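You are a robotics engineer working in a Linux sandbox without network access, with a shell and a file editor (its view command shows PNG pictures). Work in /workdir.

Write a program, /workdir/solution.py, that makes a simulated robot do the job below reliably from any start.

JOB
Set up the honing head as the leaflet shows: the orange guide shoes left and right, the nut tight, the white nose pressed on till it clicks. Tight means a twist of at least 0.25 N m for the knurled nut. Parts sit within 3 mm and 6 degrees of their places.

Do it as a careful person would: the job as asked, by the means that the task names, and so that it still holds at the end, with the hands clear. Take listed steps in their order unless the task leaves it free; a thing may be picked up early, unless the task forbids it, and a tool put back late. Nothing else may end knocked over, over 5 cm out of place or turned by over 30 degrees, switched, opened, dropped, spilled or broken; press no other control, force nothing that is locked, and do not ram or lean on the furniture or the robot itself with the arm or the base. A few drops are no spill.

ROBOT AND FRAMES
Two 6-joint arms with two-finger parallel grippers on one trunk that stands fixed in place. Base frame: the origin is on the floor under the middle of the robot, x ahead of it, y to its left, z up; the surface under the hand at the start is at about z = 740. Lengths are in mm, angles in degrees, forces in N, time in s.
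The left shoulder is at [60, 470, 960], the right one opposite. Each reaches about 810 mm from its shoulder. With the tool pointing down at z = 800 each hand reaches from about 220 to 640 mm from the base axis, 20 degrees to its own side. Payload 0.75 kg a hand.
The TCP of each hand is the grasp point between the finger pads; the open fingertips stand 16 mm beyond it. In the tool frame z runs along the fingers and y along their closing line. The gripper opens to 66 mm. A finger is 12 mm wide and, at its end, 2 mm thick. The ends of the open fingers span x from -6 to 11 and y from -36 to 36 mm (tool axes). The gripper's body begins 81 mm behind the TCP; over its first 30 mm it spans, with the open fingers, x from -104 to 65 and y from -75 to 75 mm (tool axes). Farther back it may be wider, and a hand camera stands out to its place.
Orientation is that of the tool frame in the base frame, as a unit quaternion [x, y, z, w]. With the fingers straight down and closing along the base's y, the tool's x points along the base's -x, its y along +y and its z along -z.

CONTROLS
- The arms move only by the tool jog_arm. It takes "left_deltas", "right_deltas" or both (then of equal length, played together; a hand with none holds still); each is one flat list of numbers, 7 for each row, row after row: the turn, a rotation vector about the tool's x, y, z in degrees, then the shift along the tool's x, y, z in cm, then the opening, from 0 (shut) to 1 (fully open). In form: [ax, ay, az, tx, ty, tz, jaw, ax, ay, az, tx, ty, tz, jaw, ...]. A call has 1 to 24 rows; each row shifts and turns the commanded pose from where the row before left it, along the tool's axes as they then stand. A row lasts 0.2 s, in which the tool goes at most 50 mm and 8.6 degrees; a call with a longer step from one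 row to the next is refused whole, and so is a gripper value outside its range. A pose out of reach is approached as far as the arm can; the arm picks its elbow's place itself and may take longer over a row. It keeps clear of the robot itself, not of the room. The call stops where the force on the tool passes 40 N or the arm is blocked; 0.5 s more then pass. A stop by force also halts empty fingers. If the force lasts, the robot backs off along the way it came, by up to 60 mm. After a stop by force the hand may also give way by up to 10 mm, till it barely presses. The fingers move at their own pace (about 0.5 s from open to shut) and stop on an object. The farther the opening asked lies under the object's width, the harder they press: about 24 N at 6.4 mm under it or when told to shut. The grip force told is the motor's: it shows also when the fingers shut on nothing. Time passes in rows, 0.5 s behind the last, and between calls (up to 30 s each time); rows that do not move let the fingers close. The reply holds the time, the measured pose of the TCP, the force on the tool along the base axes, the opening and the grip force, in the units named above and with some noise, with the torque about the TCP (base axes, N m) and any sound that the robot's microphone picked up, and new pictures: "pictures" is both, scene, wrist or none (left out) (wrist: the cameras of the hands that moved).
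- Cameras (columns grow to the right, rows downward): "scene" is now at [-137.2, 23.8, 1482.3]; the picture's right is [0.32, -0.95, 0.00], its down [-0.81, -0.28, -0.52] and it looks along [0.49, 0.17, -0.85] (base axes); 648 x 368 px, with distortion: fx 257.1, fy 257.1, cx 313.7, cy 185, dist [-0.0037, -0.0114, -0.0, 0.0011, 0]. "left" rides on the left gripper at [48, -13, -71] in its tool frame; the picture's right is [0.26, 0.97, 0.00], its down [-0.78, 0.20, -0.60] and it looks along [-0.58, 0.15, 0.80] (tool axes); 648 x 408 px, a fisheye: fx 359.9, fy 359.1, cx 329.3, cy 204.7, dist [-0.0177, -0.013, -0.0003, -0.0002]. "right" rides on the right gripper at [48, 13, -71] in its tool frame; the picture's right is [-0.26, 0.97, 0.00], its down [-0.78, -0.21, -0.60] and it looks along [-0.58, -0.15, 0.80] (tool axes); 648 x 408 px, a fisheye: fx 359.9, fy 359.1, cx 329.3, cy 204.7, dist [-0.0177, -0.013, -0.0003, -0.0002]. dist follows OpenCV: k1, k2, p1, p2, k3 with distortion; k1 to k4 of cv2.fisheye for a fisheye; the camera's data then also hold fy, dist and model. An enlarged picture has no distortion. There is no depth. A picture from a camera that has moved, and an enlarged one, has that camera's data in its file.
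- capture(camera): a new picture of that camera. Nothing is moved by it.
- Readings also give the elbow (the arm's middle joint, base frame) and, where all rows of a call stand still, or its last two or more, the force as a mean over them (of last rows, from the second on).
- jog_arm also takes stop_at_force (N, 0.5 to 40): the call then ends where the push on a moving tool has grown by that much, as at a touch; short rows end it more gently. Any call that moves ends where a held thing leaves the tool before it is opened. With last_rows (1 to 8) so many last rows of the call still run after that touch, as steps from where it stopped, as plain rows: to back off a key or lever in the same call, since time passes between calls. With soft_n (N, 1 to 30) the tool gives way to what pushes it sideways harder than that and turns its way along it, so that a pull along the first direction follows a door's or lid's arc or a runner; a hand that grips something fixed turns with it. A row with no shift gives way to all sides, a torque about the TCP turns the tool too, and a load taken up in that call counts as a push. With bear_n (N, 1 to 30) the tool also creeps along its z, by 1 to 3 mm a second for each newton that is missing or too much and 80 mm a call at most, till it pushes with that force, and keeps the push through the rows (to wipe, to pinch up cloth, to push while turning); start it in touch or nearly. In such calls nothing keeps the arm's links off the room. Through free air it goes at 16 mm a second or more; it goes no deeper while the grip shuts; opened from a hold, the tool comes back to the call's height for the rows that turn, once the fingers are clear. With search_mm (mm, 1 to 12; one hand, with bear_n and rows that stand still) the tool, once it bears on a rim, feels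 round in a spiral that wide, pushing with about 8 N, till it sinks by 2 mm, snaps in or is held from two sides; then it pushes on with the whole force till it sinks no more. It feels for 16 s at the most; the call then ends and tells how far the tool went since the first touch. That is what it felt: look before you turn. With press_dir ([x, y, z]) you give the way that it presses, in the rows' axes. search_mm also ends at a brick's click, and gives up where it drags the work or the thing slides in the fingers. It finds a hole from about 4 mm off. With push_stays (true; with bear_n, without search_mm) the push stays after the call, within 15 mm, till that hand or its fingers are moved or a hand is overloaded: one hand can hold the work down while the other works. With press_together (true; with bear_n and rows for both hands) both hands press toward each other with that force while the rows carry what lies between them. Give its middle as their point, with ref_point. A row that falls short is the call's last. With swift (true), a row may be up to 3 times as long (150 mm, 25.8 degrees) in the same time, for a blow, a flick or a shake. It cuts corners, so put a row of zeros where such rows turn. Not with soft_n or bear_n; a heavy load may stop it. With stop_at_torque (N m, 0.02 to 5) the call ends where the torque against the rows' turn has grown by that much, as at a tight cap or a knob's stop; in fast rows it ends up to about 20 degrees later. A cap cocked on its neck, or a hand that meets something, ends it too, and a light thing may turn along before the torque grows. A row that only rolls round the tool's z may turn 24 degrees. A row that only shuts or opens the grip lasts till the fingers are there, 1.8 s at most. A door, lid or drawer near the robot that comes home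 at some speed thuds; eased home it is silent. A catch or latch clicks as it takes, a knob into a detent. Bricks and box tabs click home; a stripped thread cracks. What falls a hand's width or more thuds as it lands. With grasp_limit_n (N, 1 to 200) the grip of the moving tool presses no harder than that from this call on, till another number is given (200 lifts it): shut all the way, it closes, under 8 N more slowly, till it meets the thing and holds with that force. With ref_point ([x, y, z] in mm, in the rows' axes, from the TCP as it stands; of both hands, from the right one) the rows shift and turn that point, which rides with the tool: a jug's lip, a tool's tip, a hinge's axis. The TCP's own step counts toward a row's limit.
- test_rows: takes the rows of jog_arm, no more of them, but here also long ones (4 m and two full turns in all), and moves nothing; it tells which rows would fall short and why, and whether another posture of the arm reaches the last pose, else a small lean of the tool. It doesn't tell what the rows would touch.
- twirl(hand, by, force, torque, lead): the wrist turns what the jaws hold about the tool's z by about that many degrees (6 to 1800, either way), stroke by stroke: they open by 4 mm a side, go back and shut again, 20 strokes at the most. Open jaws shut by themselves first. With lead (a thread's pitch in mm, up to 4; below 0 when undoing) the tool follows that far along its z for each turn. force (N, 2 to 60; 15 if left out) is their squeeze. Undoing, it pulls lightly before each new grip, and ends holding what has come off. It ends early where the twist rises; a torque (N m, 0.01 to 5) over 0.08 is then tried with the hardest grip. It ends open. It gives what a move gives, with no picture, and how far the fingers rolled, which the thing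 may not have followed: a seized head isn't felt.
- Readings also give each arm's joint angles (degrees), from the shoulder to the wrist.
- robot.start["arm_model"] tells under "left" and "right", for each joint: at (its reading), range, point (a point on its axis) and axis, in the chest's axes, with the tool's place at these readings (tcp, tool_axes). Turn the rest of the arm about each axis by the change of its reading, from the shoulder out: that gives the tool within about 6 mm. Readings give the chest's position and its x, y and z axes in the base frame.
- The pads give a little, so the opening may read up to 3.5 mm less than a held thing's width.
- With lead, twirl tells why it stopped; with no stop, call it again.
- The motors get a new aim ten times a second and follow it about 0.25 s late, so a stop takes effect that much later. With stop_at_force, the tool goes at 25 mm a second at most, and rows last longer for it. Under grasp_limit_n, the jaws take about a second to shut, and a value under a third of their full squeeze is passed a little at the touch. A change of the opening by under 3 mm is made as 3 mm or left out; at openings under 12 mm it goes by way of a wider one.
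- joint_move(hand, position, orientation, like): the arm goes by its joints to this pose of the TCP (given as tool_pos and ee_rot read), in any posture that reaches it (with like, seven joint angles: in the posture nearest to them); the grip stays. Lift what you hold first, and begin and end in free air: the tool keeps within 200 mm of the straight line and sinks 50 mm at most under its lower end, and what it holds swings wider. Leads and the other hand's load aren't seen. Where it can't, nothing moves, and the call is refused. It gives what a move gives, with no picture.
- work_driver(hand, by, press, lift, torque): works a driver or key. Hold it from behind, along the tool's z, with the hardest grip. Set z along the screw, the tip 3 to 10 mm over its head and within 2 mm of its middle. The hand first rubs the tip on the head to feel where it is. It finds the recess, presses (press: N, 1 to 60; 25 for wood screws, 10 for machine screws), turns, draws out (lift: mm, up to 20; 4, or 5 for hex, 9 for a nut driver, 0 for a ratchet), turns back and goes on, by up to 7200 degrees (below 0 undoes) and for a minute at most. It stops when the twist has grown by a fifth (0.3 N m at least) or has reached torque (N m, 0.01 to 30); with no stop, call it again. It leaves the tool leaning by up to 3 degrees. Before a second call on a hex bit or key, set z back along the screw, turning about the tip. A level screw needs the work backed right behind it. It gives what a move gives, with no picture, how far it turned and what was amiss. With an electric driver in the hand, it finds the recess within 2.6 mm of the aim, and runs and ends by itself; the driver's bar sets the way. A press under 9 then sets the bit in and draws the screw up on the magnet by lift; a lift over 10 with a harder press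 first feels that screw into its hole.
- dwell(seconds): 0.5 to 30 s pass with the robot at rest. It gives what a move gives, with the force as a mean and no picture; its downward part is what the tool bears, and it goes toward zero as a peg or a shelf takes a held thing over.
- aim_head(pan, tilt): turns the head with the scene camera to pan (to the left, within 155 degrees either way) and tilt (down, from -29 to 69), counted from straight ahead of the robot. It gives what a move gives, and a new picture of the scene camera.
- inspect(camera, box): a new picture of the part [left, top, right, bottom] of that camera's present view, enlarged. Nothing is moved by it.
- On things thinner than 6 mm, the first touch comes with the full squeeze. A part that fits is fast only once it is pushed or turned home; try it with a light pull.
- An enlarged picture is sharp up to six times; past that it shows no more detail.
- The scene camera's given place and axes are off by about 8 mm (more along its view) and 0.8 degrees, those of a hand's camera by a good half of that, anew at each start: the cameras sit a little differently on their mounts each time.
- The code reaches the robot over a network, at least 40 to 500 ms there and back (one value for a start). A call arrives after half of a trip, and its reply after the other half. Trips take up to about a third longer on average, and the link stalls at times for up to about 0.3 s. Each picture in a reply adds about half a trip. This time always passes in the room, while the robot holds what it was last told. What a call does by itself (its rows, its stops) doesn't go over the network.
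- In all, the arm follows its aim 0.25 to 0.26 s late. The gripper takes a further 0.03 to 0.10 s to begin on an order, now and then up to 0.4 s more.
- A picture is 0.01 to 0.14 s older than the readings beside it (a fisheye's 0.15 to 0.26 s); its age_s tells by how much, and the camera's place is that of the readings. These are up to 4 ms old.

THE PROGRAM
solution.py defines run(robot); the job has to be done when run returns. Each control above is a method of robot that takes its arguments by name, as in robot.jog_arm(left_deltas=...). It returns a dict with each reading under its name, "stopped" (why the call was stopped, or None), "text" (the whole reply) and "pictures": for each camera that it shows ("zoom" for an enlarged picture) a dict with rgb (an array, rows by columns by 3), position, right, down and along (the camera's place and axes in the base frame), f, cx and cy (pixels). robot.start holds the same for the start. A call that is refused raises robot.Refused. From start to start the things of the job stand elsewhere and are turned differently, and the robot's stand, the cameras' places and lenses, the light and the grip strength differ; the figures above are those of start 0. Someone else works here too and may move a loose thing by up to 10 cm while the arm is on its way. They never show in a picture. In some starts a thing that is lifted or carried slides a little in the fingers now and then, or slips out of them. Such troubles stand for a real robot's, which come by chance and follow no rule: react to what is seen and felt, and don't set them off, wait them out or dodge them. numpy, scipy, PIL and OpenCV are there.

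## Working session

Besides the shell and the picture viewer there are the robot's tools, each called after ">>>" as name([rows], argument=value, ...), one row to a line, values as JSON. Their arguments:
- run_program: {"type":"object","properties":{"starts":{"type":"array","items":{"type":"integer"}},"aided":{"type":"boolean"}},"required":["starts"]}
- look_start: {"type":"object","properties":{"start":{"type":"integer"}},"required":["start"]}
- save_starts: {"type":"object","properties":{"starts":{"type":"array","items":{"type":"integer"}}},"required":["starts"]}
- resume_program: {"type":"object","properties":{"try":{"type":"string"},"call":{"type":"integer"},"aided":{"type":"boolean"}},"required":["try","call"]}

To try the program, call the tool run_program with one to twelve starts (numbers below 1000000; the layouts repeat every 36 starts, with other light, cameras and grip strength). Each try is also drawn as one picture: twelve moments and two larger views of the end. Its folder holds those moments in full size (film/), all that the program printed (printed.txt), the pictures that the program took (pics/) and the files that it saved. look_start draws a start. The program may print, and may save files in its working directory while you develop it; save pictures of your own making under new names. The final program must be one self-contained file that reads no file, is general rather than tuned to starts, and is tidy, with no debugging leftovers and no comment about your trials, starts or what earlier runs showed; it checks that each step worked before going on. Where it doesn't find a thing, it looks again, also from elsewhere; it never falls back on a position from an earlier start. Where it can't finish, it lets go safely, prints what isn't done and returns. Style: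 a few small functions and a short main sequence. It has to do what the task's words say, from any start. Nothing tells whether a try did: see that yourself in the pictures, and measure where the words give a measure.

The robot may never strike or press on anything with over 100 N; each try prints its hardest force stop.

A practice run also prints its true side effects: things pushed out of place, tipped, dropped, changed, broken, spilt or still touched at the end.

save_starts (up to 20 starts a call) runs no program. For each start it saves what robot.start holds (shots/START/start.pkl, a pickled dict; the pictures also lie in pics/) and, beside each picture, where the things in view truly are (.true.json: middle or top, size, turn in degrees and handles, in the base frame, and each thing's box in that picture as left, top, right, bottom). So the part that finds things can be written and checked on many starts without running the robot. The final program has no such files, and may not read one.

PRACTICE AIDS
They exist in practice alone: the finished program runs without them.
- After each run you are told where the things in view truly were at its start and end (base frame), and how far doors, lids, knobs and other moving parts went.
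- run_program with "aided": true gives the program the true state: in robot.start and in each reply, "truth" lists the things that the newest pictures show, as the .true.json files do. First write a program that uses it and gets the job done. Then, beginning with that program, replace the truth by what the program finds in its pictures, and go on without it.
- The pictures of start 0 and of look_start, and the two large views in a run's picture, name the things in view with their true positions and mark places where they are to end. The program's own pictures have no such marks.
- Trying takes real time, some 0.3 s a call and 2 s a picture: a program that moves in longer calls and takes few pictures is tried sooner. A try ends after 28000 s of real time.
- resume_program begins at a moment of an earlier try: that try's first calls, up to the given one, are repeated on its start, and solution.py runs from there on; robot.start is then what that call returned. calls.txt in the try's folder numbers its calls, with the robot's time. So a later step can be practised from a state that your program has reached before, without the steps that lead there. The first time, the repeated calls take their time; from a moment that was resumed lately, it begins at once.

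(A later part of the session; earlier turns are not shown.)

View /workdir/v/m.png

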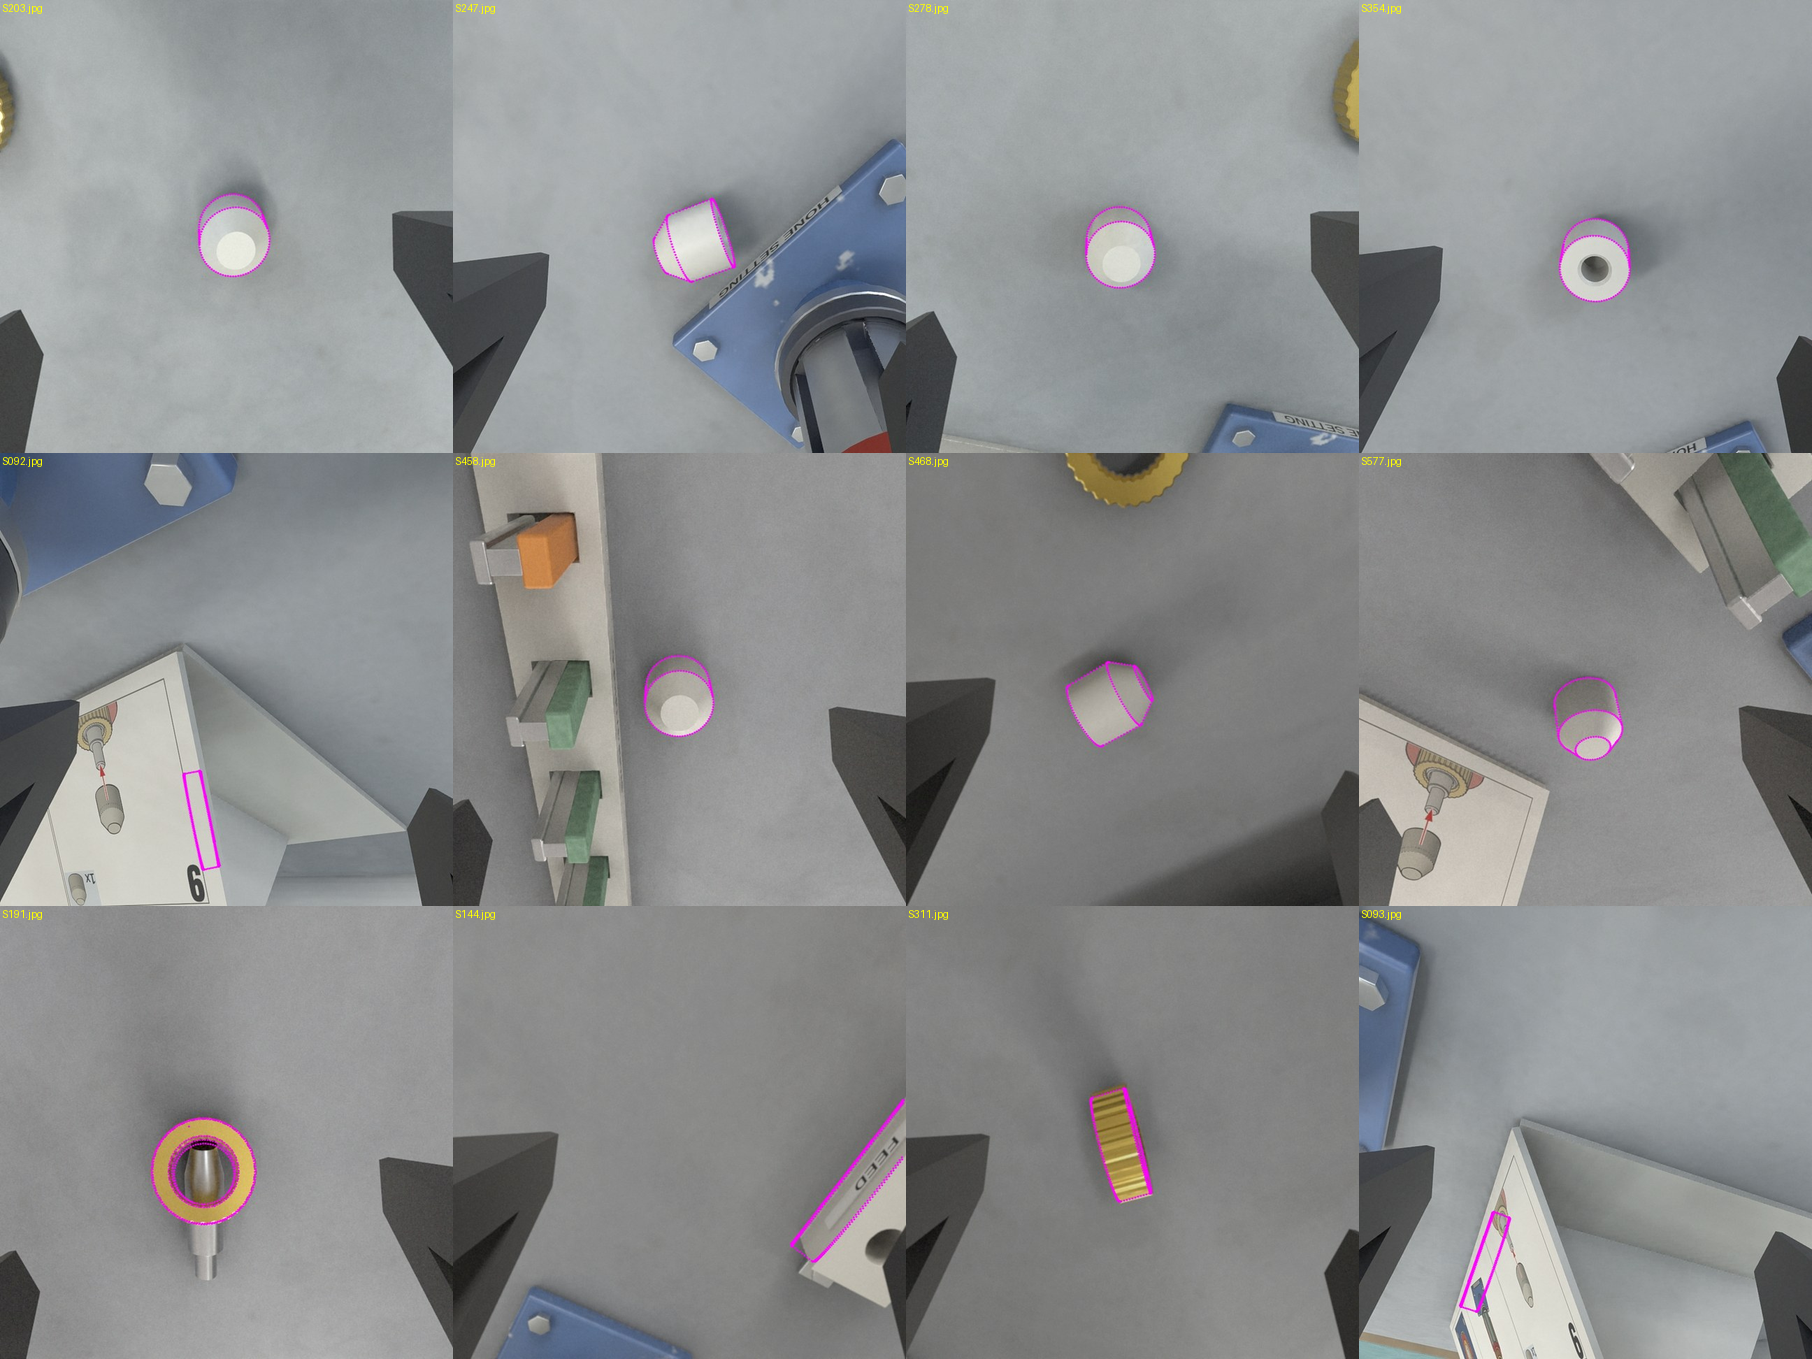

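```bash
cd /workdir && cat mk.sh && wc -l kin.py vis.py shapes.py arm.py part.py cell.py work.py && cat vis.py shapes.py
```

```text
#!/bin/bash
# ./mk.sh            -> final build;  ./mk.sh dbg.py [eN.py] -> dev build
cd /workdir; cat kin.py vis.py shapes.py arm.py part.py cell.py work.py "$@" > solution.py; cd v; python3 -c "import runpy;runpy.run_path(\"../solution.py\")"
   92 kin.py
  327 vis.py
  114 shapes.py
  297 arm.py
  177 part.py
  210 cell.py
  349 work.py
 1566 total


class Shape:
    """A thing's sharp edges, round outlines and convex solids, in its own frame."""

    def __init__(self, spacing=1.0):
        self.spacing = spacing
        self.points, self.tangents = np.zeros((0, 3)), np.zeros((0, 3))
        self.limbs, self.wires, self.solids = [], [], []

    def count(self, length):
        """How many points stand for a straight edge; long edges get fewer for their length."""
        return int(np.sqrt(8 * length) / self.spacing + 1.37)

    def line(self, *corners):
        corners = np.array(corners, float)
        for a, b in zip(corners, corners[1:]):
            length = np.linalg.norm(b - a)
            n = self.count(length)
            self.points = np.r_[self.points, a + np.outer((np.arange(n) + 0.5) / n, b - a)]
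            self.tangents = np.r_[self.tangents, np.tile((b - a) / length, (n, 1))]

    def arc(self, r, z, start=0, end=360):
        n = max(2, int(np.radians(end - start) * r / self.spacing + 0.37))
        a = start + (np.arange(n) + 0.5) / n * (end - start)
        self.points = np.r_[self.points, np.c_[polar(r, a), np.full(n, z)]]
        self.tangents = np.r_[self.tangents, np.c_[polar(1, a + 90), np.zeros(n)]]

    def solid(self, corners):
        faces = ConvexHull(corners).equations
        self.solids.append(faces[np.unique(faces.round(3), axis=0, return_index=True)[1]])

    def block(self, lower, upper, edges=True):
        """A convex solid between two outlines with matching corners."""
        self.solid(np.r_[lower, upper])
        if edges:
            self.line(*lower, lower[0])
            self.line(*upper, upper[0])
            for a, b in zip(lower, upper):
                self.line(a, b)

    def box(self, x0, x1, y0, y1, z0, z1, edges=True):
        self.block(*[[(x0, y0, z), (x1, y0, z), (x1, y1, z), (x0, y1, z)] for z in (z0, z1)], edges)

    def soft_box(self, x0, x1, y0, y1, z0, z1, r):
        """A box whose edges are rounded to the radius r."""
        corners = np.array(list(product((x0 + r, x1 - r), (y0 + r, y1 - r), (z0 + r, z1 - r))))
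        for a, b in combinations(corners, 2):
            if (a != b).sum() == 1:
                outward = np.sign(a - corners.mean(0)) * (a == b)
                self.wires.append((np.linspace(a, b, self.count(size(b - a))), r, outward))
        ways = unit(np.array([way for way in product((-1, 0, 1), repeat=3) if 0 < np.abs(way).sum() < 3]))
        self.solids.append(np.c_[ways, -(corners @ ways.T).max(0) - 0.95 * r])

    def round(self, r0, z0, r1, z1, rims=(0, 1)):
        """A cylinder or cone about z."""
        self.limbs.append((r0, z0, r1, z1))
        for k in rims:
            self.arc(*((r0, z0), (r1, z1))[k])
        self.solid(np.r_[circle(r0, z0), circle(r1, z1)])

    def ring(self, *profile):
        """A convex profile of (r, z), turned about z; its first side is the outer wall."""
        self.limbs.append((*profile[0], *profile[1]))
        inner = min(r for r, _ in profile)
        for r, z in profile:
            self.arc(r, z)
        for a in np.arange(0, 360, 20)[:, None] + [0, 10, 20]:
            self.solid(np.vstack([np.c_[polar(r * (1.012 if r < inner + 2 else 1), a), [z] * 3] for r, z in profile]))

    def edges(self, eye):
        """Points and directions of all edges, with the outlines as seen from eye."""
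        points, tangents = [self.points], [self.tangents]
        for r0, z0, r1, z1 in self.limbs:
            r = r0 + (r1 - r0) * (eye[2] - z0) / (z1 - z0)
            c = r / max(np.hypot(*eye[:2]), 1e-6)
            n = self.count(z1 - z0)
            for side in (-1, 1) if abs(c) < 1 else ():
                u = polar(1, np.degrees(np.arctan2(eye[1], eye[0]) + side * np.arccos(c)))[0]
                a, b = np.r_[r0 * u, z0], np.r_[r1 * u, z1]
                points.append(a + np.outer((np.arange(n) + 0.5) / n, b - a))
                tangents.append(np.tile((b - a) / np.linalg.norm(b - a), (n, 1)))
        for middle, radius, outward in self.wires:
            along = unit(np.gradient(middle, axis=0))
            across = unit(np.cross(along, middle - eye))
            for way in (across, -across):
                keep = (way * outward > -1e-3).all(1)
                points.append((middle + radius * way)[keep])
                tangents.append(along[keep])
        return np.vstack(points), np.vstack(tangents)

    @cached_property
    def cloud(self):
        return np.vstack([self.edges(np.array([500.0, 200, 500]))[0], *[wire[0] for wire in self.wires]])

    @cached_property
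    def usual(self):
        """How many edge points show from a usual side."""
        eye = np.array([120.0, 100, 130])
        return np.sum(~self.hides(eye, self.edges(eye)[0], -0.12))

    @cached_property
    def middle(self):
        return (self.cloud.min(0) + self.cloud.max(0)) / 2

    @cached_property
    def height(self):
        return self.cloud[:, 2].max()

    @cached_property
    def span(self):
        return np.ptp(self.cloud, axis=0).max()

    def lowest(self, T):
        return (self.cloud @ T[2, :3]).min() + T[2, 3]

    def distance(self, points):
        """About how far the nearest of some points is from this shape."""
        return min([(points @ faces[:, :3].T + faces[:, 3]).max(1).min() for faces in self.solids] or [np.inf])

    def hides(self, eye, points, margin):
        """Which points lie behind this shape, grown by margin."""
        hidden = np.zeros(len(points), bool)
        for faces in self.solids:
            at_eye = faces[:, :3] @ eye + faces[:, 3] - margin
            rate = (points - eye) @ faces[:, :3].T
            t = -at_eye / np.where(np.abs(rate) < 1e-9, 1e-9, rate)
            enter = np.where(rate < -1e-9, t, 0).max(1)
            hidden |= enter < np.minimum(np.where(rate < -1e-9, 1, t).min(1), 1)
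        return hidden


class Assembly(Shape):
    """Several shapes, each at its pose."""

    def __init__(self, members):
        super().__init__()
        self.members = members

    def edges(self, eye):
        seen = [(*shape.edges(apply(inv(T), eye)), T) for shape, T in self.members]
        return np.vstack([apply(T, p) for p, _, T in seen]), np.vstack([t @ T[:3, :3].T for _, t, T in seen])

    def hides(self, eye, points, margin):
        return np.any([shape.hides(apply(inv(T), eye), apply(inv(T), points), margin)
                       for shape, T in self.members], axis=0)


def camera_pose(data):
    return pose(ortho(np.c_[data["right"], data["down"], data["along"]]), data["position"])


class Picture:
    """An enlarged picture; T is its camera's pose and cover what may hide things in it."""

    def __init__(self, data):
        self.rgb = np.asarray(data["rgb"])
        self.T = camera_pose(data)
        self.f, self.centre = data["f"], np.array([data["cx"], data["cy"]])
        self.tone = cv2.GaussianBlur(16 * np.sqrt(self.rgb.astype(np.float32) + 4), (0, 0), 0.9)
        self.cover, self.fields = [], {}

    def project(self, points):
        v = apply(inv(self.T), points)
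        return self.centre + self.f * v[:, :2] / np.maximum(v[:, 2:], 1), v

    def ray(self, pixel):
        return self.T[:3, :3] @ np.r_[(pixel - self.centre) / self.f, 1]

    def inside(self, pixels, border=3):
        return ((pixels > border) & (pixels < np.array(self.rgb.shape[1::-1]) - 1 - border)).all(1)

    def normals(self, points, tangents):
        along = self.project(points + 0.1 * tangents)[0] - self.project(points)[0]
        length = np.linalg.norm(along, axis=1, keepdims=True)
        return along[:, ::-1] * [1, -1] / np.maximum(length, 1e-9)

    def shows(self, shape, T, points, others=()):
        """Which points of a shape, given in its own frame, this picture can show."""
        eye, world = self.T[:3, 3], apply(T, points)
        keep = self.inside(self.project(world)[0]) & ~shape.hides(apply(inv(T), eye), points, -0.12)
        for other, at in [*self.cover, *others]:
            keep[keep] = ~other.hides(apply(inv(at), eye), apply(inv(at), world[keep]), 0.3)
        return keep

    def visible(self, shape, T, others=()):
        """The shape's edge points and their directions, as far as this picture can show them."""
        points, tangents = shape.edges(apply(inv(T), self.T[:3, 3]))
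        keep = self.shows(shape, T, points, others)
        return points[keep], tangents[keep]

    def edge_field(self, scale):
        """Strength and doubled direction of the edges that show at a scale of so many pixels."""
        if scale not in self.fields:
            tone = cv2.GaussianBlur(self.tone, (0, 0), 0.4 * scale)
            gx, gy = (cv2.Sobel(tone, cv2.CV_32F, *d) * (scale / 8) for d in ((1, 0), (0, 1)))
            xx, xy, yy = (gx * gx).sum(2), (gx * gy).sum(2), (gy * gy).sum(2)
            field = np.dstack([xx - yy, 2 * xy]) / (xx + yy + 16)[..., None]
            self.fields[scale] = cv2.GaussianBlur(field, (0, 0), 0.8 * scale)
        return self.fields[scale]

    @cached_property
    def background(self):
        return np.median(self.rgb[::4, ::4], axis=(0, 1))

    @cached_property
    def hue(self):
        """Red over green and green over blue, as logarithms."""
        return -np.diff(np.log(cv2.GaussianBlur(self.rgb, (0, 0), 1) + 4.0))

    def colour(self, points):
        """The colour at some points, as a multiple of the table's."""
        pixels = self.project(points)[0]
        u, v = pixels[self.inside(pixels)].round().astype(int).T
        return (np.median(self.rgb[v, u], axis=0) + 4) / (self.background + 4) if len(u) else np.ones(3)

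    def steps(self, pixels, normals, reach, count=5):
        """Offsets and strengths of the clearest steps of colour across each edge point."""
        offsets = np.arange(-reach - 1, reach + 2)
        profile = 0
        for side in (-2, 0, 2):
            at = (pixels + side * normals[:, ::-1] * [1, -1])[:, None] + offsets[:, None] * normals[:, None]
            profile = profile + cv2.remap(self.tone, at.astype(np.float32), None, cv2.INTER_LINEAR,
                                          borderMode=cv2.BORDER_REPLICATE)
        slope = np.linalg.norm(profile[:, 2:] - profile[:, :-2], axis=2) / 6
        a, b, c = slope[:, :-2], slope[:, 1:-1], slope[:, 2:]
        peak = np.where((b > a) & (b >= c), b, 0)
        where = offsets[2:-2] + np.clip(0.5 * (a - c) / np.minimum(a - 2 * b + c, -1e-6), -0.5, 0.5)
        best = np.argsort(-peak, axis=1)[:, :count]
        peak = np.take_along_axis(peak, best, 1) ** 2
        return np.take_along_axis(where, best, 1), peak / (peak + 9)


def belief(sigma_mm, sigma_degrees, axes=np.eye(3)):
    """Information matrix of a pose that is known this well along and about the given axes."""
    sigma = np.r_[np.broadcast_to(sigma_mm, 3), np.radians(np.broadcast_to(sigma_degrees, 3))]
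    B = np.kron(np.eye(2), axes)
    return B @ np.diag(sigma ** -2.0) @ B.T


def refine(pictures, shape, T, guess, about, information, others=(), widths=(8, 4, 2, 1)):
    """Pull the shape's edges onto those in the pictures; gives its pose and how well it fits."""
    local = apply(inv(guess), about)
    score = 0.0
    for width in widths:
        seen = []
        for picture in pictures:
            points, tangents = picture.visible(shape, T, others)
            if len(points) > 5:
                pixels = picture.project(apply(T, points))[0]
                normals = picture.normals(apply(T, points), tangents @ T[:3, :3].T)
                where, strength = picture.steps(pixels, normals, int(2.5 * width) + 4)
                seen.append((picture, points, normals, (pixels * normals).sum(1)[:, None] + where, strength))
        if not seen:
            return T, 0.0
        for _ in range(6):
            centre = apply(T, local)
            H = information.copy()
            g = information @ np.r_[about - centre, rotvec(guess[:3, :3] @ T[:3, :3].T)]
            matches = []
            for picture, points, normals, where, strength in seen:
                world = apply(T, points)
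                pixels, v = picture.project(world)
                miss = where - (pixels * normals).sum(1)[:, None]
                like = strength * np.exp(-0.5 * (miss / width) ** 2)
                share = like / (like.sum(1, keepdims=True) + 0.15)
                slope = np.c_[normals, -(normals * v[:, :2]).sum(1) / v[:, 2]] * picture.f / v[:, 2:]
                slope = slope @ picture.T[:3, :3].T
                J = np.c_[slope, np.cross(world - centre, slope)]
                weight = min(1, 100 / len(points)) / width ** 2
                H += weight * (J.T * share.sum(1)) @ J
                g += weight * J.T @ (share * miss).sum(1)
                matches.append((strength * np.exp(-0.5 * (miss / 1.5) ** 2)).max(1))
            T = twist(np.linalg.solve(H, g), centre) @ T
        score = np.concatenate(matches).mean()
    return T, score


def candidates(picture, shape, T, axes, radius, others=(), count=2):
    """Poses, shifted by up to radius (mm) along two axes, at which the shape's edges match best, with their votes."""
    points, tangents = picture.visible(shape, T, others)
    if len(points) < 10:
        return []
    every = len(points) // 150 + 1
    world = apply(T, points[::every])
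    normals = picture.normals(world, tangents[::every] @ T[:3, :3].T)
    pixel = picture.project(world)[1][:, 2].mean() / picture.f
    step = max(pixel, min(radius / 30, 2.0))
    n = int(radius / step)
    field = picture.edge_field(round(4 * step / pixel) / 4)
    P = np.c_[picture.f * np.eye(3, 2), [*picture.centre, 1]] @ inv(picture.T)[:3]
    votes = 0
    for point, (a, b) in zip(world - n * step * axes.sum(1), normals):
        H = np.c_[step * P[:, :3] @ axes, P @ [*point, 1]]
        seen = cv2.warpPerspective(field, H, (2 * n + 1,) * 2, flags=cv2.WARP_INVERSE_MAP)
        votes = votes + seen[..., 0] * float(a * a - b * b) + seen[..., 1] * float(2 * a * b)
    rows, columns = np.nonzero((votes == cv2.dilate(votes, np.ones((5, 5)))) & (votes > 0))
    best = np.argsort(-votes[rows, columns])[:count]
    return [(shift(*axes @ (step * (np.array([column, row]) - n))) @ T, votes[row, column] / len(world))
            for row, column in zip(rows[best], columns[best])]


def best(fits):
    return max(fits, key=lambda fit: fit[1], default=(None, 0.0))


def locate(pictures, shape, guess, about, information, radius, others=(), turns=(0,), depths=(0,)):
    """The best fit of a shape that lies within radius of the guess, and its score."""
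    starts = [(guess, 0)]
    for picture, turn, depth in product(pictures, turns, depths):
        sight = unit(about - picture.T[:3, 3])
        T = twist(np.r_[depth * sight, np.radians(turn) * sight], about) @ guess
        starts += candidates(picture, shape, T, picture.T[:3, :2], radius, others, 2 if len(depths) == 1 else 1)
    fits = [refine(pictures, shape, T, guess, about, information, others, (4, 2)) for T, _ in starts]
    fits.sort(key=lambda fit: -fit[1])
    return best(refine(pictures, shape, T, guess, about, information, others, (2.5, 1.5, 1)) for T, _ in fits[:3])


def fuse(fits, point):
    """The pose that agrees best with those seen from several cameras, each unsure of depth."""
    first, H, g = fits[0][1], np.zeros((6, 6)), np.zeros(6)
    for picture, T in fits:
        sight = unit(apply(T, point) - picture.T[:3, 3])
        weight = belief([2, 0.35, 0.35], [0.7, 2, 2], np.linalg.svd(sight[:, None])[0])
        H += weight
        g += weight @ gap(first @ shift(*point), T @ shift(*point))
    return twist(np.linalg.solve(H, g), apply(first, point)) @ first


TABLE, PLATFORM_TOP, PLATFORM_FRONT = 740.0, 890.0, 150.0
FLANGE_TOP, SLOT_FOOT, BODY_TOP, NECK_TOP = 41.5, 51.7, 111.5, 133.9
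SPRING_TOP, RING_TOP, THREAD_TOP, NOSE_FOOT, STEM_TOP = 97.2, 121.4, 127.4, 145.2, 158.7
STONE_RADIUS, PITCH = 23.6, 1.5


def stand_shape():
    """The bolted plate with the slotted body; the origin lies on the table, on the body's axis."""
    s = Shape(1.5)
    s.box(-44.1, 44.1, -60.1, 60.1, 0, 9.6)
    for x in (-34, 34):
        for y in (-49.1, 49.1):
            corners = polar(5.66, np.arange(0, 360, 60)) + [x, y]
            s.block(np.c_[corners, [9.6] * 6], np.c_[corners, [14.15] * 6])
    s.round(21.55, 9.6, 21.55, 34, rims=(0,))
    s.round(30.8, 34, 30.8, 40.1)
    s.round(24.55, 40.1, 24.55, BODY_TOP, rims=(0,))
    s.round(11.7, BODY_TOP, 11.7, NECK_TOP - 1, rims=(1,))
    s.arc(8.35, NECK_TOP - 0.8)
    half = np.array([(24.3, 3.45, 52), (24.3, 3.45, BODY_TOP), (18.6, 3.45, BODY_TOP),
                     (18.6, 5.42, BODY_TOP), (13.55, 5.42, BODY_TOP)])
    for angle in range(30, 360, 60):
        s.arc(24.55, BODY_TOP, angle + 8.1, angle + 51.9)
        s.line(*apply(spin(angle), np.r_[half, half[::-1] * [1, -1, 1]]))
    return s


def stone_shape(block=True, carrier=True):
    """A stone or shoe, standing on its origin: a coloured block on a steel carrier whose T-head is toward +x."""
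    s = Shape()
    if block:
        s.soft_box(-9.1, -1.74, -5.88, 5.88, 0, 59.4, 0.88)
    if carrier:
        s.box(-2.25, 5.95, -2.85, 2.85, 0.3, 59.1)
        s.soft_box(5.45, 9.6, -4.86, 4.86, 0.05, 59.35, 0.8)
    return s


def rack_shape():
    s = Shape(1.5)
    s.box(-17.9, 17.9, -130, 130, 0, 20)
    for y in POCKETS:
        s.line(*[(a * 10.4, y + b * 6.9, 20) for a, b in ((1, 1), (1, -1), (-1, -1), (-1, 1), (1, 1))])
    return s


def ring_shape(outer, inner, height, edge, chamfer):
    s = Shape()
    s.ring((outer, edge), (outer, height - edge), (outer - edge, height), (inner + chamfer, height),
           (inner, height - chamfer), (inner, chamfer), (inner + chamfer, 0), (outer - edge, 0))
    return s


def holder_shape():
    s = Shape()
    s.box(-20.2, 20.2, -45.6, 45.6, 0, 30)
    for y in HOLES:
        s.line(*np.c_[polar(8.7, np.arange(0, 361, 10)) + [0, y], [30] * 37])
    return s


def spring_shape():
    s = Shape()
    turns = np.linspace(-4.225, 4.225, 250)
    heights = np.interp(turns, [-3.775, 3.775], [0.9, 44.6])
    s.wires.append((np.c_[polar(6.41, 360 * turns), heights], 0.95, 0))
    return s


def cone_shape():
    s = Shape()
    s.round(4.96, 0, 7.94, 11.84, rims=(0,))
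    for lower, upper in (((7.94, 11.84), (7.94, 45.63)), ((7.94, 45.63), (7.44, 46.13)),
                         ((4.95, 46.13), (4.95, 60.5)), ((4.95, 60.5), (3.96, 61.5))):
        s.round(*lower, *upper, rims=(1,))
    return s


def nose_shape():
    s = Shape()
    s.round(13, 0, 13, 17.5)
    s.round(13, 17.5, 7, 25.55, rims=(1,))
    return s


@lru_cache
def fingers_shape(width):
    """Both fingers; the origin lies midway between their tips."""
    s = Shape()
    for side in (-1, 1):
        tip, root = ([(x, side * (width / 2 + y), z) for x, y in ((x0, y0), (x1, y0), (x1, y1), (x0, y1))]
                     for x0, x1, y0, y1, z in ((-5, 5, 0, 1.65, 0), (-26.2, 17.1, 6, 27.6, -60)))
        s.block(tip, root, edges=False)
        s.line(root[0], *tip[:3], root[2])
    return s


def palm_shape():
    """The gripper's body and its camera, in the same frame as the fingers."""
    s = Shape(8)
    s.box(-109, 60, -75, 75, -127, -97)
    s.box(30, 62, -35, 35, -97, -77)
    s.box(-50, 50, -50, 50, -260, -127)
    return s


POCKETS, HOLES = np.arange(112.5, -113, -45), (-22.4, 22.4)
STAND, STONE, RACK, HOLDER = stand_shape(), stone_shape(), rack_shape(), holder_shape()
BLOCK, CARRIER = stone_shape(carrier=False), stone_shape(block=False)
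BLACK, RED = ring_shape(29.65, 25.13, 10, 0.5, 1.2), ring_shape(28.73, 12.14, 9.94, 0.48, 1.49)
NUT = ring_shape(19.72, 12.06, 12.92, 0.28, 1.18)
SPRING, CONE, NOSE, PALM = spring_shape(), cone_shape(), nose_shape(), palm_shape()
```

```bash
cd /workdir && cat part.py kin.py
```

```text
class Part:
    """A loose part. It is held at the height hold, enters at the height entry, and belongs at seat on the stand."""

    def __init__(self, name, shape, seat, entry, hold, width, skin=None, colour=None, hue=None):
        self.name, self.shape, self.seat, self.entry = name, shape, seat, entry
        self.hold, self.width, self.skin, self.colour, self.hue = hold, width, skin, colour, hue
        self.round = shape is not STONE
        self.tip = [0, 0, 0] if self.round else [4.5, 0, 0]
        self.pose = self.home = None
        self.seated = False

    @property
    def middle(self):
        return apply(self.pose, self.shape.middle)

    def ends(self, T):
        return apply(T, [[0, 0, 0], [0, 0, self.shape.height]])

    def twins(self, T):
        """The poses that look the same as T, the more upright first."""
        flipped = T @ shift(z=self.shape.height) @ np.diag([1, -1, -1, 1])
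        return [T] if self.shape in (CONE, NOSE) else sorted([T, flipped], key=lean)

    def grip(self, turn, tilt, hold=None):
        """The hand's pose in the part's frame."""
        hold = self.hold if hold is None else hold
        place = [0, 0, hold] if self.round or turn % 180 else [-5.5, 0, hold - 1]
        return aim(turn, tilt, place) @ shift(z=np.interp(abs(tilt), [40, 60], [0, 3.5]))

    def grips(self, T, tilts):
        """The grips that come from above and keep off the table when the part lies at T."""
        turns = heading(T[2]) + np.arange(0, 360, 15) if self.round else range(0, 360, 90)
        middle = self.shape.middle[2]
        grips = [self.grip(turn, tilt) for turn in turns for tilt in tilts if abs(tilt) <= 55 or not self.round]
        grips += [self.grip(turn, tilt, middle) for turn in turns for tilt in tilts if abs(tilt) >= 45]
        if 90 in tilts and not self.round:
            grips += [shift(z=middle) @ spin(turn) @ pitch(90) @ spin(roll) @ shift(z=3)
                      for turn in range(0, 360, 15) for roll in (90, -90)]
        for grip in grips:
            hand = T @ grip
            sunk = self.shape.lowest(T) + 1 - fingers_shape(self.opening(grip)).lowest(hand)
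            if lean(hand) > 127 and abs(hand[2, 1]) < 0.5 and sunk < 3.5:
                yield inv(T) @ shift(z=max(sunk, 0)) @ hand

    def across(self, grip):
        """The part's width between the fingers."""
        if self.round:
            return 15.9 if self.shape is CONE and grip[2, 3] < 42 else self.width
        return (18.8, self.width, 59.4)[np.argmax(np.abs(grip[:3, 1]))]

    def opening(self, grip, gap=8):
        return min(66, self.across(grip) + 2 * gap)

    def belief(self, T, millimetres, tilt, yaw):
        return belief(millimetres, [tilt, tilt, yaw if self.shape in (STONE, SPRING) else 0.3], T[:3, :3])

    def has_colour(self, picture, T):
        change = np.log(picture.colour(apply(T, self.skin)) / self.colour)
        return np.ptp(change) < 0.35 and abs(change.mean()) < 0.45

    def attitudes(self):
        """All the ways that the part may lie, about its middle."""
        step = 480 / self.shape.span
        rolls = range(0, 360, {STONE: 45, SPRING: 120}.get(self.shape, 360))
        for slope in np.linspace(0, 180, 2 * int(60 / step) + 3):
            if slope < 91 or self.shape in (CONE, NOSE):
                for yaw in np.linspace(0, 360, int(360 * np.sin(np.radians(slope)) / step) + 1, endpoint=False):
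                    yield from (spin(yaw) @ pitch(slope) @ spin(roll) @ shift(*-self.shape.middle) for roll in rolls)

    def resting(self, attitude, place):
        """The pose in this attitude with the middle over a place and the lowest point on it."""
        T = shift(*place - apply(attitude, self.shape.middle)) @ attitude
        return shift(z=place[2] - self.shape.lowest(T)) @ T


def make_parts():
    """The parts, in the order of the leaflet."""
    kinds = (("guide shoe", (0.58, 0.8), (90, -90)), ("stone", (-0.26, 0.23), (30, -30, 150, -150)))
    stones = [Part(name, STONE, spin(angle + 180) @ shift(-STONE_RADIUS, 0, SLOT_FOOT), BODY_TOP, 49, 11.6, hue=hue)
              for name, hue, angles in kinds for angle in angles]
    return [Part("black ring", BLACK, shift(z=FLANGE_TOP), BODY_TOP, 4.5, 59.5, circle(27.5, 10), (0.45, 0.45, 0.46)),
            *stones,
            Part("spring", SPRING, shift(z=SLOT_FOOT), NECK_TOP, 38, 15),
            Part("feed cone", CONE, shift(z=SPRING_TOP), NECK_TOP, 52, 10),
            Part("red ring", RED, shift(z=BODY_TOP), NECK_TOP, 4.5, 58, circle(21, 10), (1.15, 0.35, 0.28)),
            Part("nut", NUT, shift(z=RING_TOP), NECK_TOP, 5, 39.5, circle(16, 13), (1.26, 1.02, 0.43)),
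            Part("nose", NOSE, shift(z=NOSE_FOOT), STEM_TOP, 8, 26, circle(5, 25), (1.6, 1.55, 1.48))]


def apart(a, A, b, B):
    """About how far two shapes at their poses are from each other."""
    rough = size(apply(A, a.middle) - apply(B, b.middle)) - 0.8 * (a.span + b.span)
    if rough > 30:
        return rough
    return min(a.distance(apply(inv(A) @ B, b.cloud)), b.distance(apply(inv(B) @ A, a.cloud)))


def search(picture, shape, yaws=(0,), accept=lambda T: True):
    """Where a shape stands on the table in front of the robot, or None."""
    found = []
    for yaw in yaws:
        guess = shift(460, 0, TABLE) @ spin(yaw)
        for T, _ in candidates(picture, shape, guess, np.eye(3, 2) * [0.55, 1], 440, count=20 // len(yaws)):
            if accept(T):
                found.append(refine([picture], shape, T, T, T[:3, 3], belief([10, 10, 3], [0.3, 0.3, 6]), (), (2, 1, 1)))
    T, score = best(found)
    return shift(*T[:2, 3], TABLE) @ spin(heading(T[:, 0])) if score > 0.7 else None


def changes(before, after):
    """The places on the table where two pictures from the head differ."""
    a, b = (cv2.GaussianBlur(picture.tone, (0, 0), 1.0) for picture in (before, after))
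    change = np.abs(b - a * np.median(b / a, axis=(0, 1))).max(2)
    mask = cv2.morphologyEx((change > 10).astype(np.uint8), cv2.MORPH_CLOSE, np.ones((7, 7)))
    _, _, stats, pixels = cv2.connectedComponentsWithStats(mask)
    eye, rays = after.T[:3, 3], [after.ray(pixel) for pixel in pixels[(stats[:, 4] > 40) & (stats[:, 4] < 6000)]]
    places = [np.r_[(eye + ray * (TABLE + 10 - eye[2]) / ray[2])[:2], TABLE] for ray in rays]
    return [place for place in places if 200 < place[0] < 780 and abs(place[1]) < 420]


def paint(picture, part, T, others=()):
    """From -1 to 1: how well the picture shows a stone's colour on its block, and only there."""
    def hits(xs, ys, cover):
        points = np.array(list(product(xs, ys, np.linspace(2, 57, 7))))
        points = points[picture.shows(Shape(), T, points, [*others, (cover, T)])]
        u, v = picture.project(apply(T, points))[0].round().astype(int).T
        return np.linalg.norm(picture.hue[v, u] - part.hue, axis=1) < 0.55 * size(part.hue)
    if part.round:
        return 0
    block, carrier = hits((-7.5, -3.3), (-4.3, 4.3), CARRIER), hits((1, 7.5), (0,), BLOCK)
    return (2 * block.sum() - len(block) - carrier.sum()) / (len(block) + 4)


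def likeness(picture, part, T, score, others):
    """How sure it is that the part lies at T, given the score of its edges; zero where it can't lie so."""
    floor = part.shape.lowest(T) - TABLE
    gaps = [(apart(part.shape, T, shape, at), shape, at) for shape, at in others]
    alone = min(near for near, _, _ in gaps) > 6
    if floor < -10 or floor > 10 and alone:
        return 0
    for near, shape, at in gaps:
        slotted = shape is (HOLDER if part.round else RACK) and lean(part.twins(T)[0]) < 35
        if near < -6 and not slotted or size(apply(at, shape.middle) - apply(T, part.shape.middle)) < 13:
            return 0
    shown = min(1, 1.6 * len(picture.visible(part.shape, T, others)[0]) / part.shape.usual)
    askew = alone and 14 < lean(T) % 90 < 76
    sight = unit(apply(T, part.shape.middle) - picture.T[:3, 3])
    endwise = part.shape.height > 40 and np.interp(size(np.cross(sight, T[:3, 2])), [0.12, 0.3], [1, 0])
    return score * shown + 0.3 * paint(picture, part, T, others) - 0.12 * askew - 0.3 * endwise


def spot(picture, part, place, others):
    """The part's pose, however it lies, near a place; and how sure that is."""
    shape, dice = part.shape, np.random.default_rng(0)

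    def fit(poses, widths):
        fits = [refine([picture], shape, T, T, apply(T, shape.middle), part.belief(T, 6, 10, 20), others, widths)
                for T in poses]
        return sorted(((T, likeness(picture, part, T, score, others)) for T, score in fits), key=lambda f: -f[1])

    def shaken(T):
        middle = apply(T, shape.middle)
        shake = np.r_[dice.normal(0, 6) * unit(middle - picture.T[:3, 3]), dice.normal(0, 0.12, 3)]
        return twist(shake, middle) @ T @ spin(dice.choice([0, 0, 0, 30, -30, 180]))
    starts = [start for attitude in part.attitudes()
              for start in candidates(picture, shape, part.resting(attitude, place + [0, 0, 4]), np.eye(3, 2), 56)]
    starts = sorted(starts, key=lambda start: -start[1] - 0.15 * paint(picture, part, start[0]))[:120]
    for turn, tilt in [(0, 0), *product(range(0, 360, 90), (8, 16, 28))] if part.home is not None else ():
        T = part.home @ spin(turn) @ pitch(tilt) @ spin(-turn)
        starts += candidates(picture, shape, T, np.eye(3, 2), 12, others, 1)
    fits = fit([T for T, _ in fit([T for T, _ in starts], (8, 4, 2))[:20]], (3, 2, 1.5, 1))[:3]
    for _ in range(3):
        fits += fit([shaken(T) for T, _ in fits for _ in range(12)], (6, 3, 2, 1.5, 1))
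        fits = sorted(fits, key=lambda f: -f[1])[:3]
    return best(fits)
from contextlib import suppress
from functools import cached_property, lru_cache
from itertools import combinations, product

import cv2
import numpy as np
from scipy.spatial import ConvexHull
from scipy.spatial.transform import Rotation


def rot(vector):
    return cv2.Rodrigues(np.array(vector, float))[0]


def rotvec(R):
    return Rotation.from_matrix(R).as_rotvec()


def ortho(M):
    u, _, v = np.linalg.svd(M)
    return u @ v


def pose(R, position):
    T = np.eye(4)
    T[:3, :3], T[:3, 3] = R, position
    return T


def inv(T):
    return pose(T[:3, :3].T, -T[:3, :3].T @ T[:3, 3])


def apply(T, points):
    return np.asarray(points, float) @ T[:3, :3].T + T[:3, 3]


def shift(x=0.0, y=0.0, z=0.0):
    return pose(np.eye(3), [x, y, z])


def spin(degrees):
    return pose(rot([0, 0, np.radians(degrees)]), [0, 0, 0])


def pitch(degrees):
    return pose(rot([0, np.radians(degrees), 0]), [0, 0, 0])


def twist(x, about):
    """The motion that shifts by x[:3] and turns by x[3:] about a point."""
    R = rot(x[3:])
    return pose(R, about + x[:3] - R @ about)


def moved(T, x):
    return twist(x, T[:3, 3]) @ T


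def gap(A, B):
    """The shift and turn that take pose A to pose B."""
    return np.r_[B[:3, 3] - A[:3, 3], rotvec(B[:3, :3] @ A[:3, :3].T)]


def polar(r, degrees):
    a = np.radians(degrees)
    return np.c_[r * np.cos(a), r * np.sin(a)]


def circle(r, z):
    return np.c_[polar(r, np.arange(0, 360, 15)), np.full(24, z)]


def heading(v):
    return np.degrees(np.arctan2(v[1], v[0]))


def lean(T):
    return np.degrees(np.arccos(np.clip(T[2, 2], -1, 1)))


def aim(azimuth, tilt, position=(0, 0, 0)):
    """A hand that points down, tilted toward the azimuth, and closes across it."""
    return shift(*position) @ spin(azimuth) @ pitch(180 - tilt)


def size(v):
    return np.linalg.norm(v)


def unit(v):
    return v / np.maximum(np.linalg.norm(v, axis=-1, keepdims=True), 1e-9)
```

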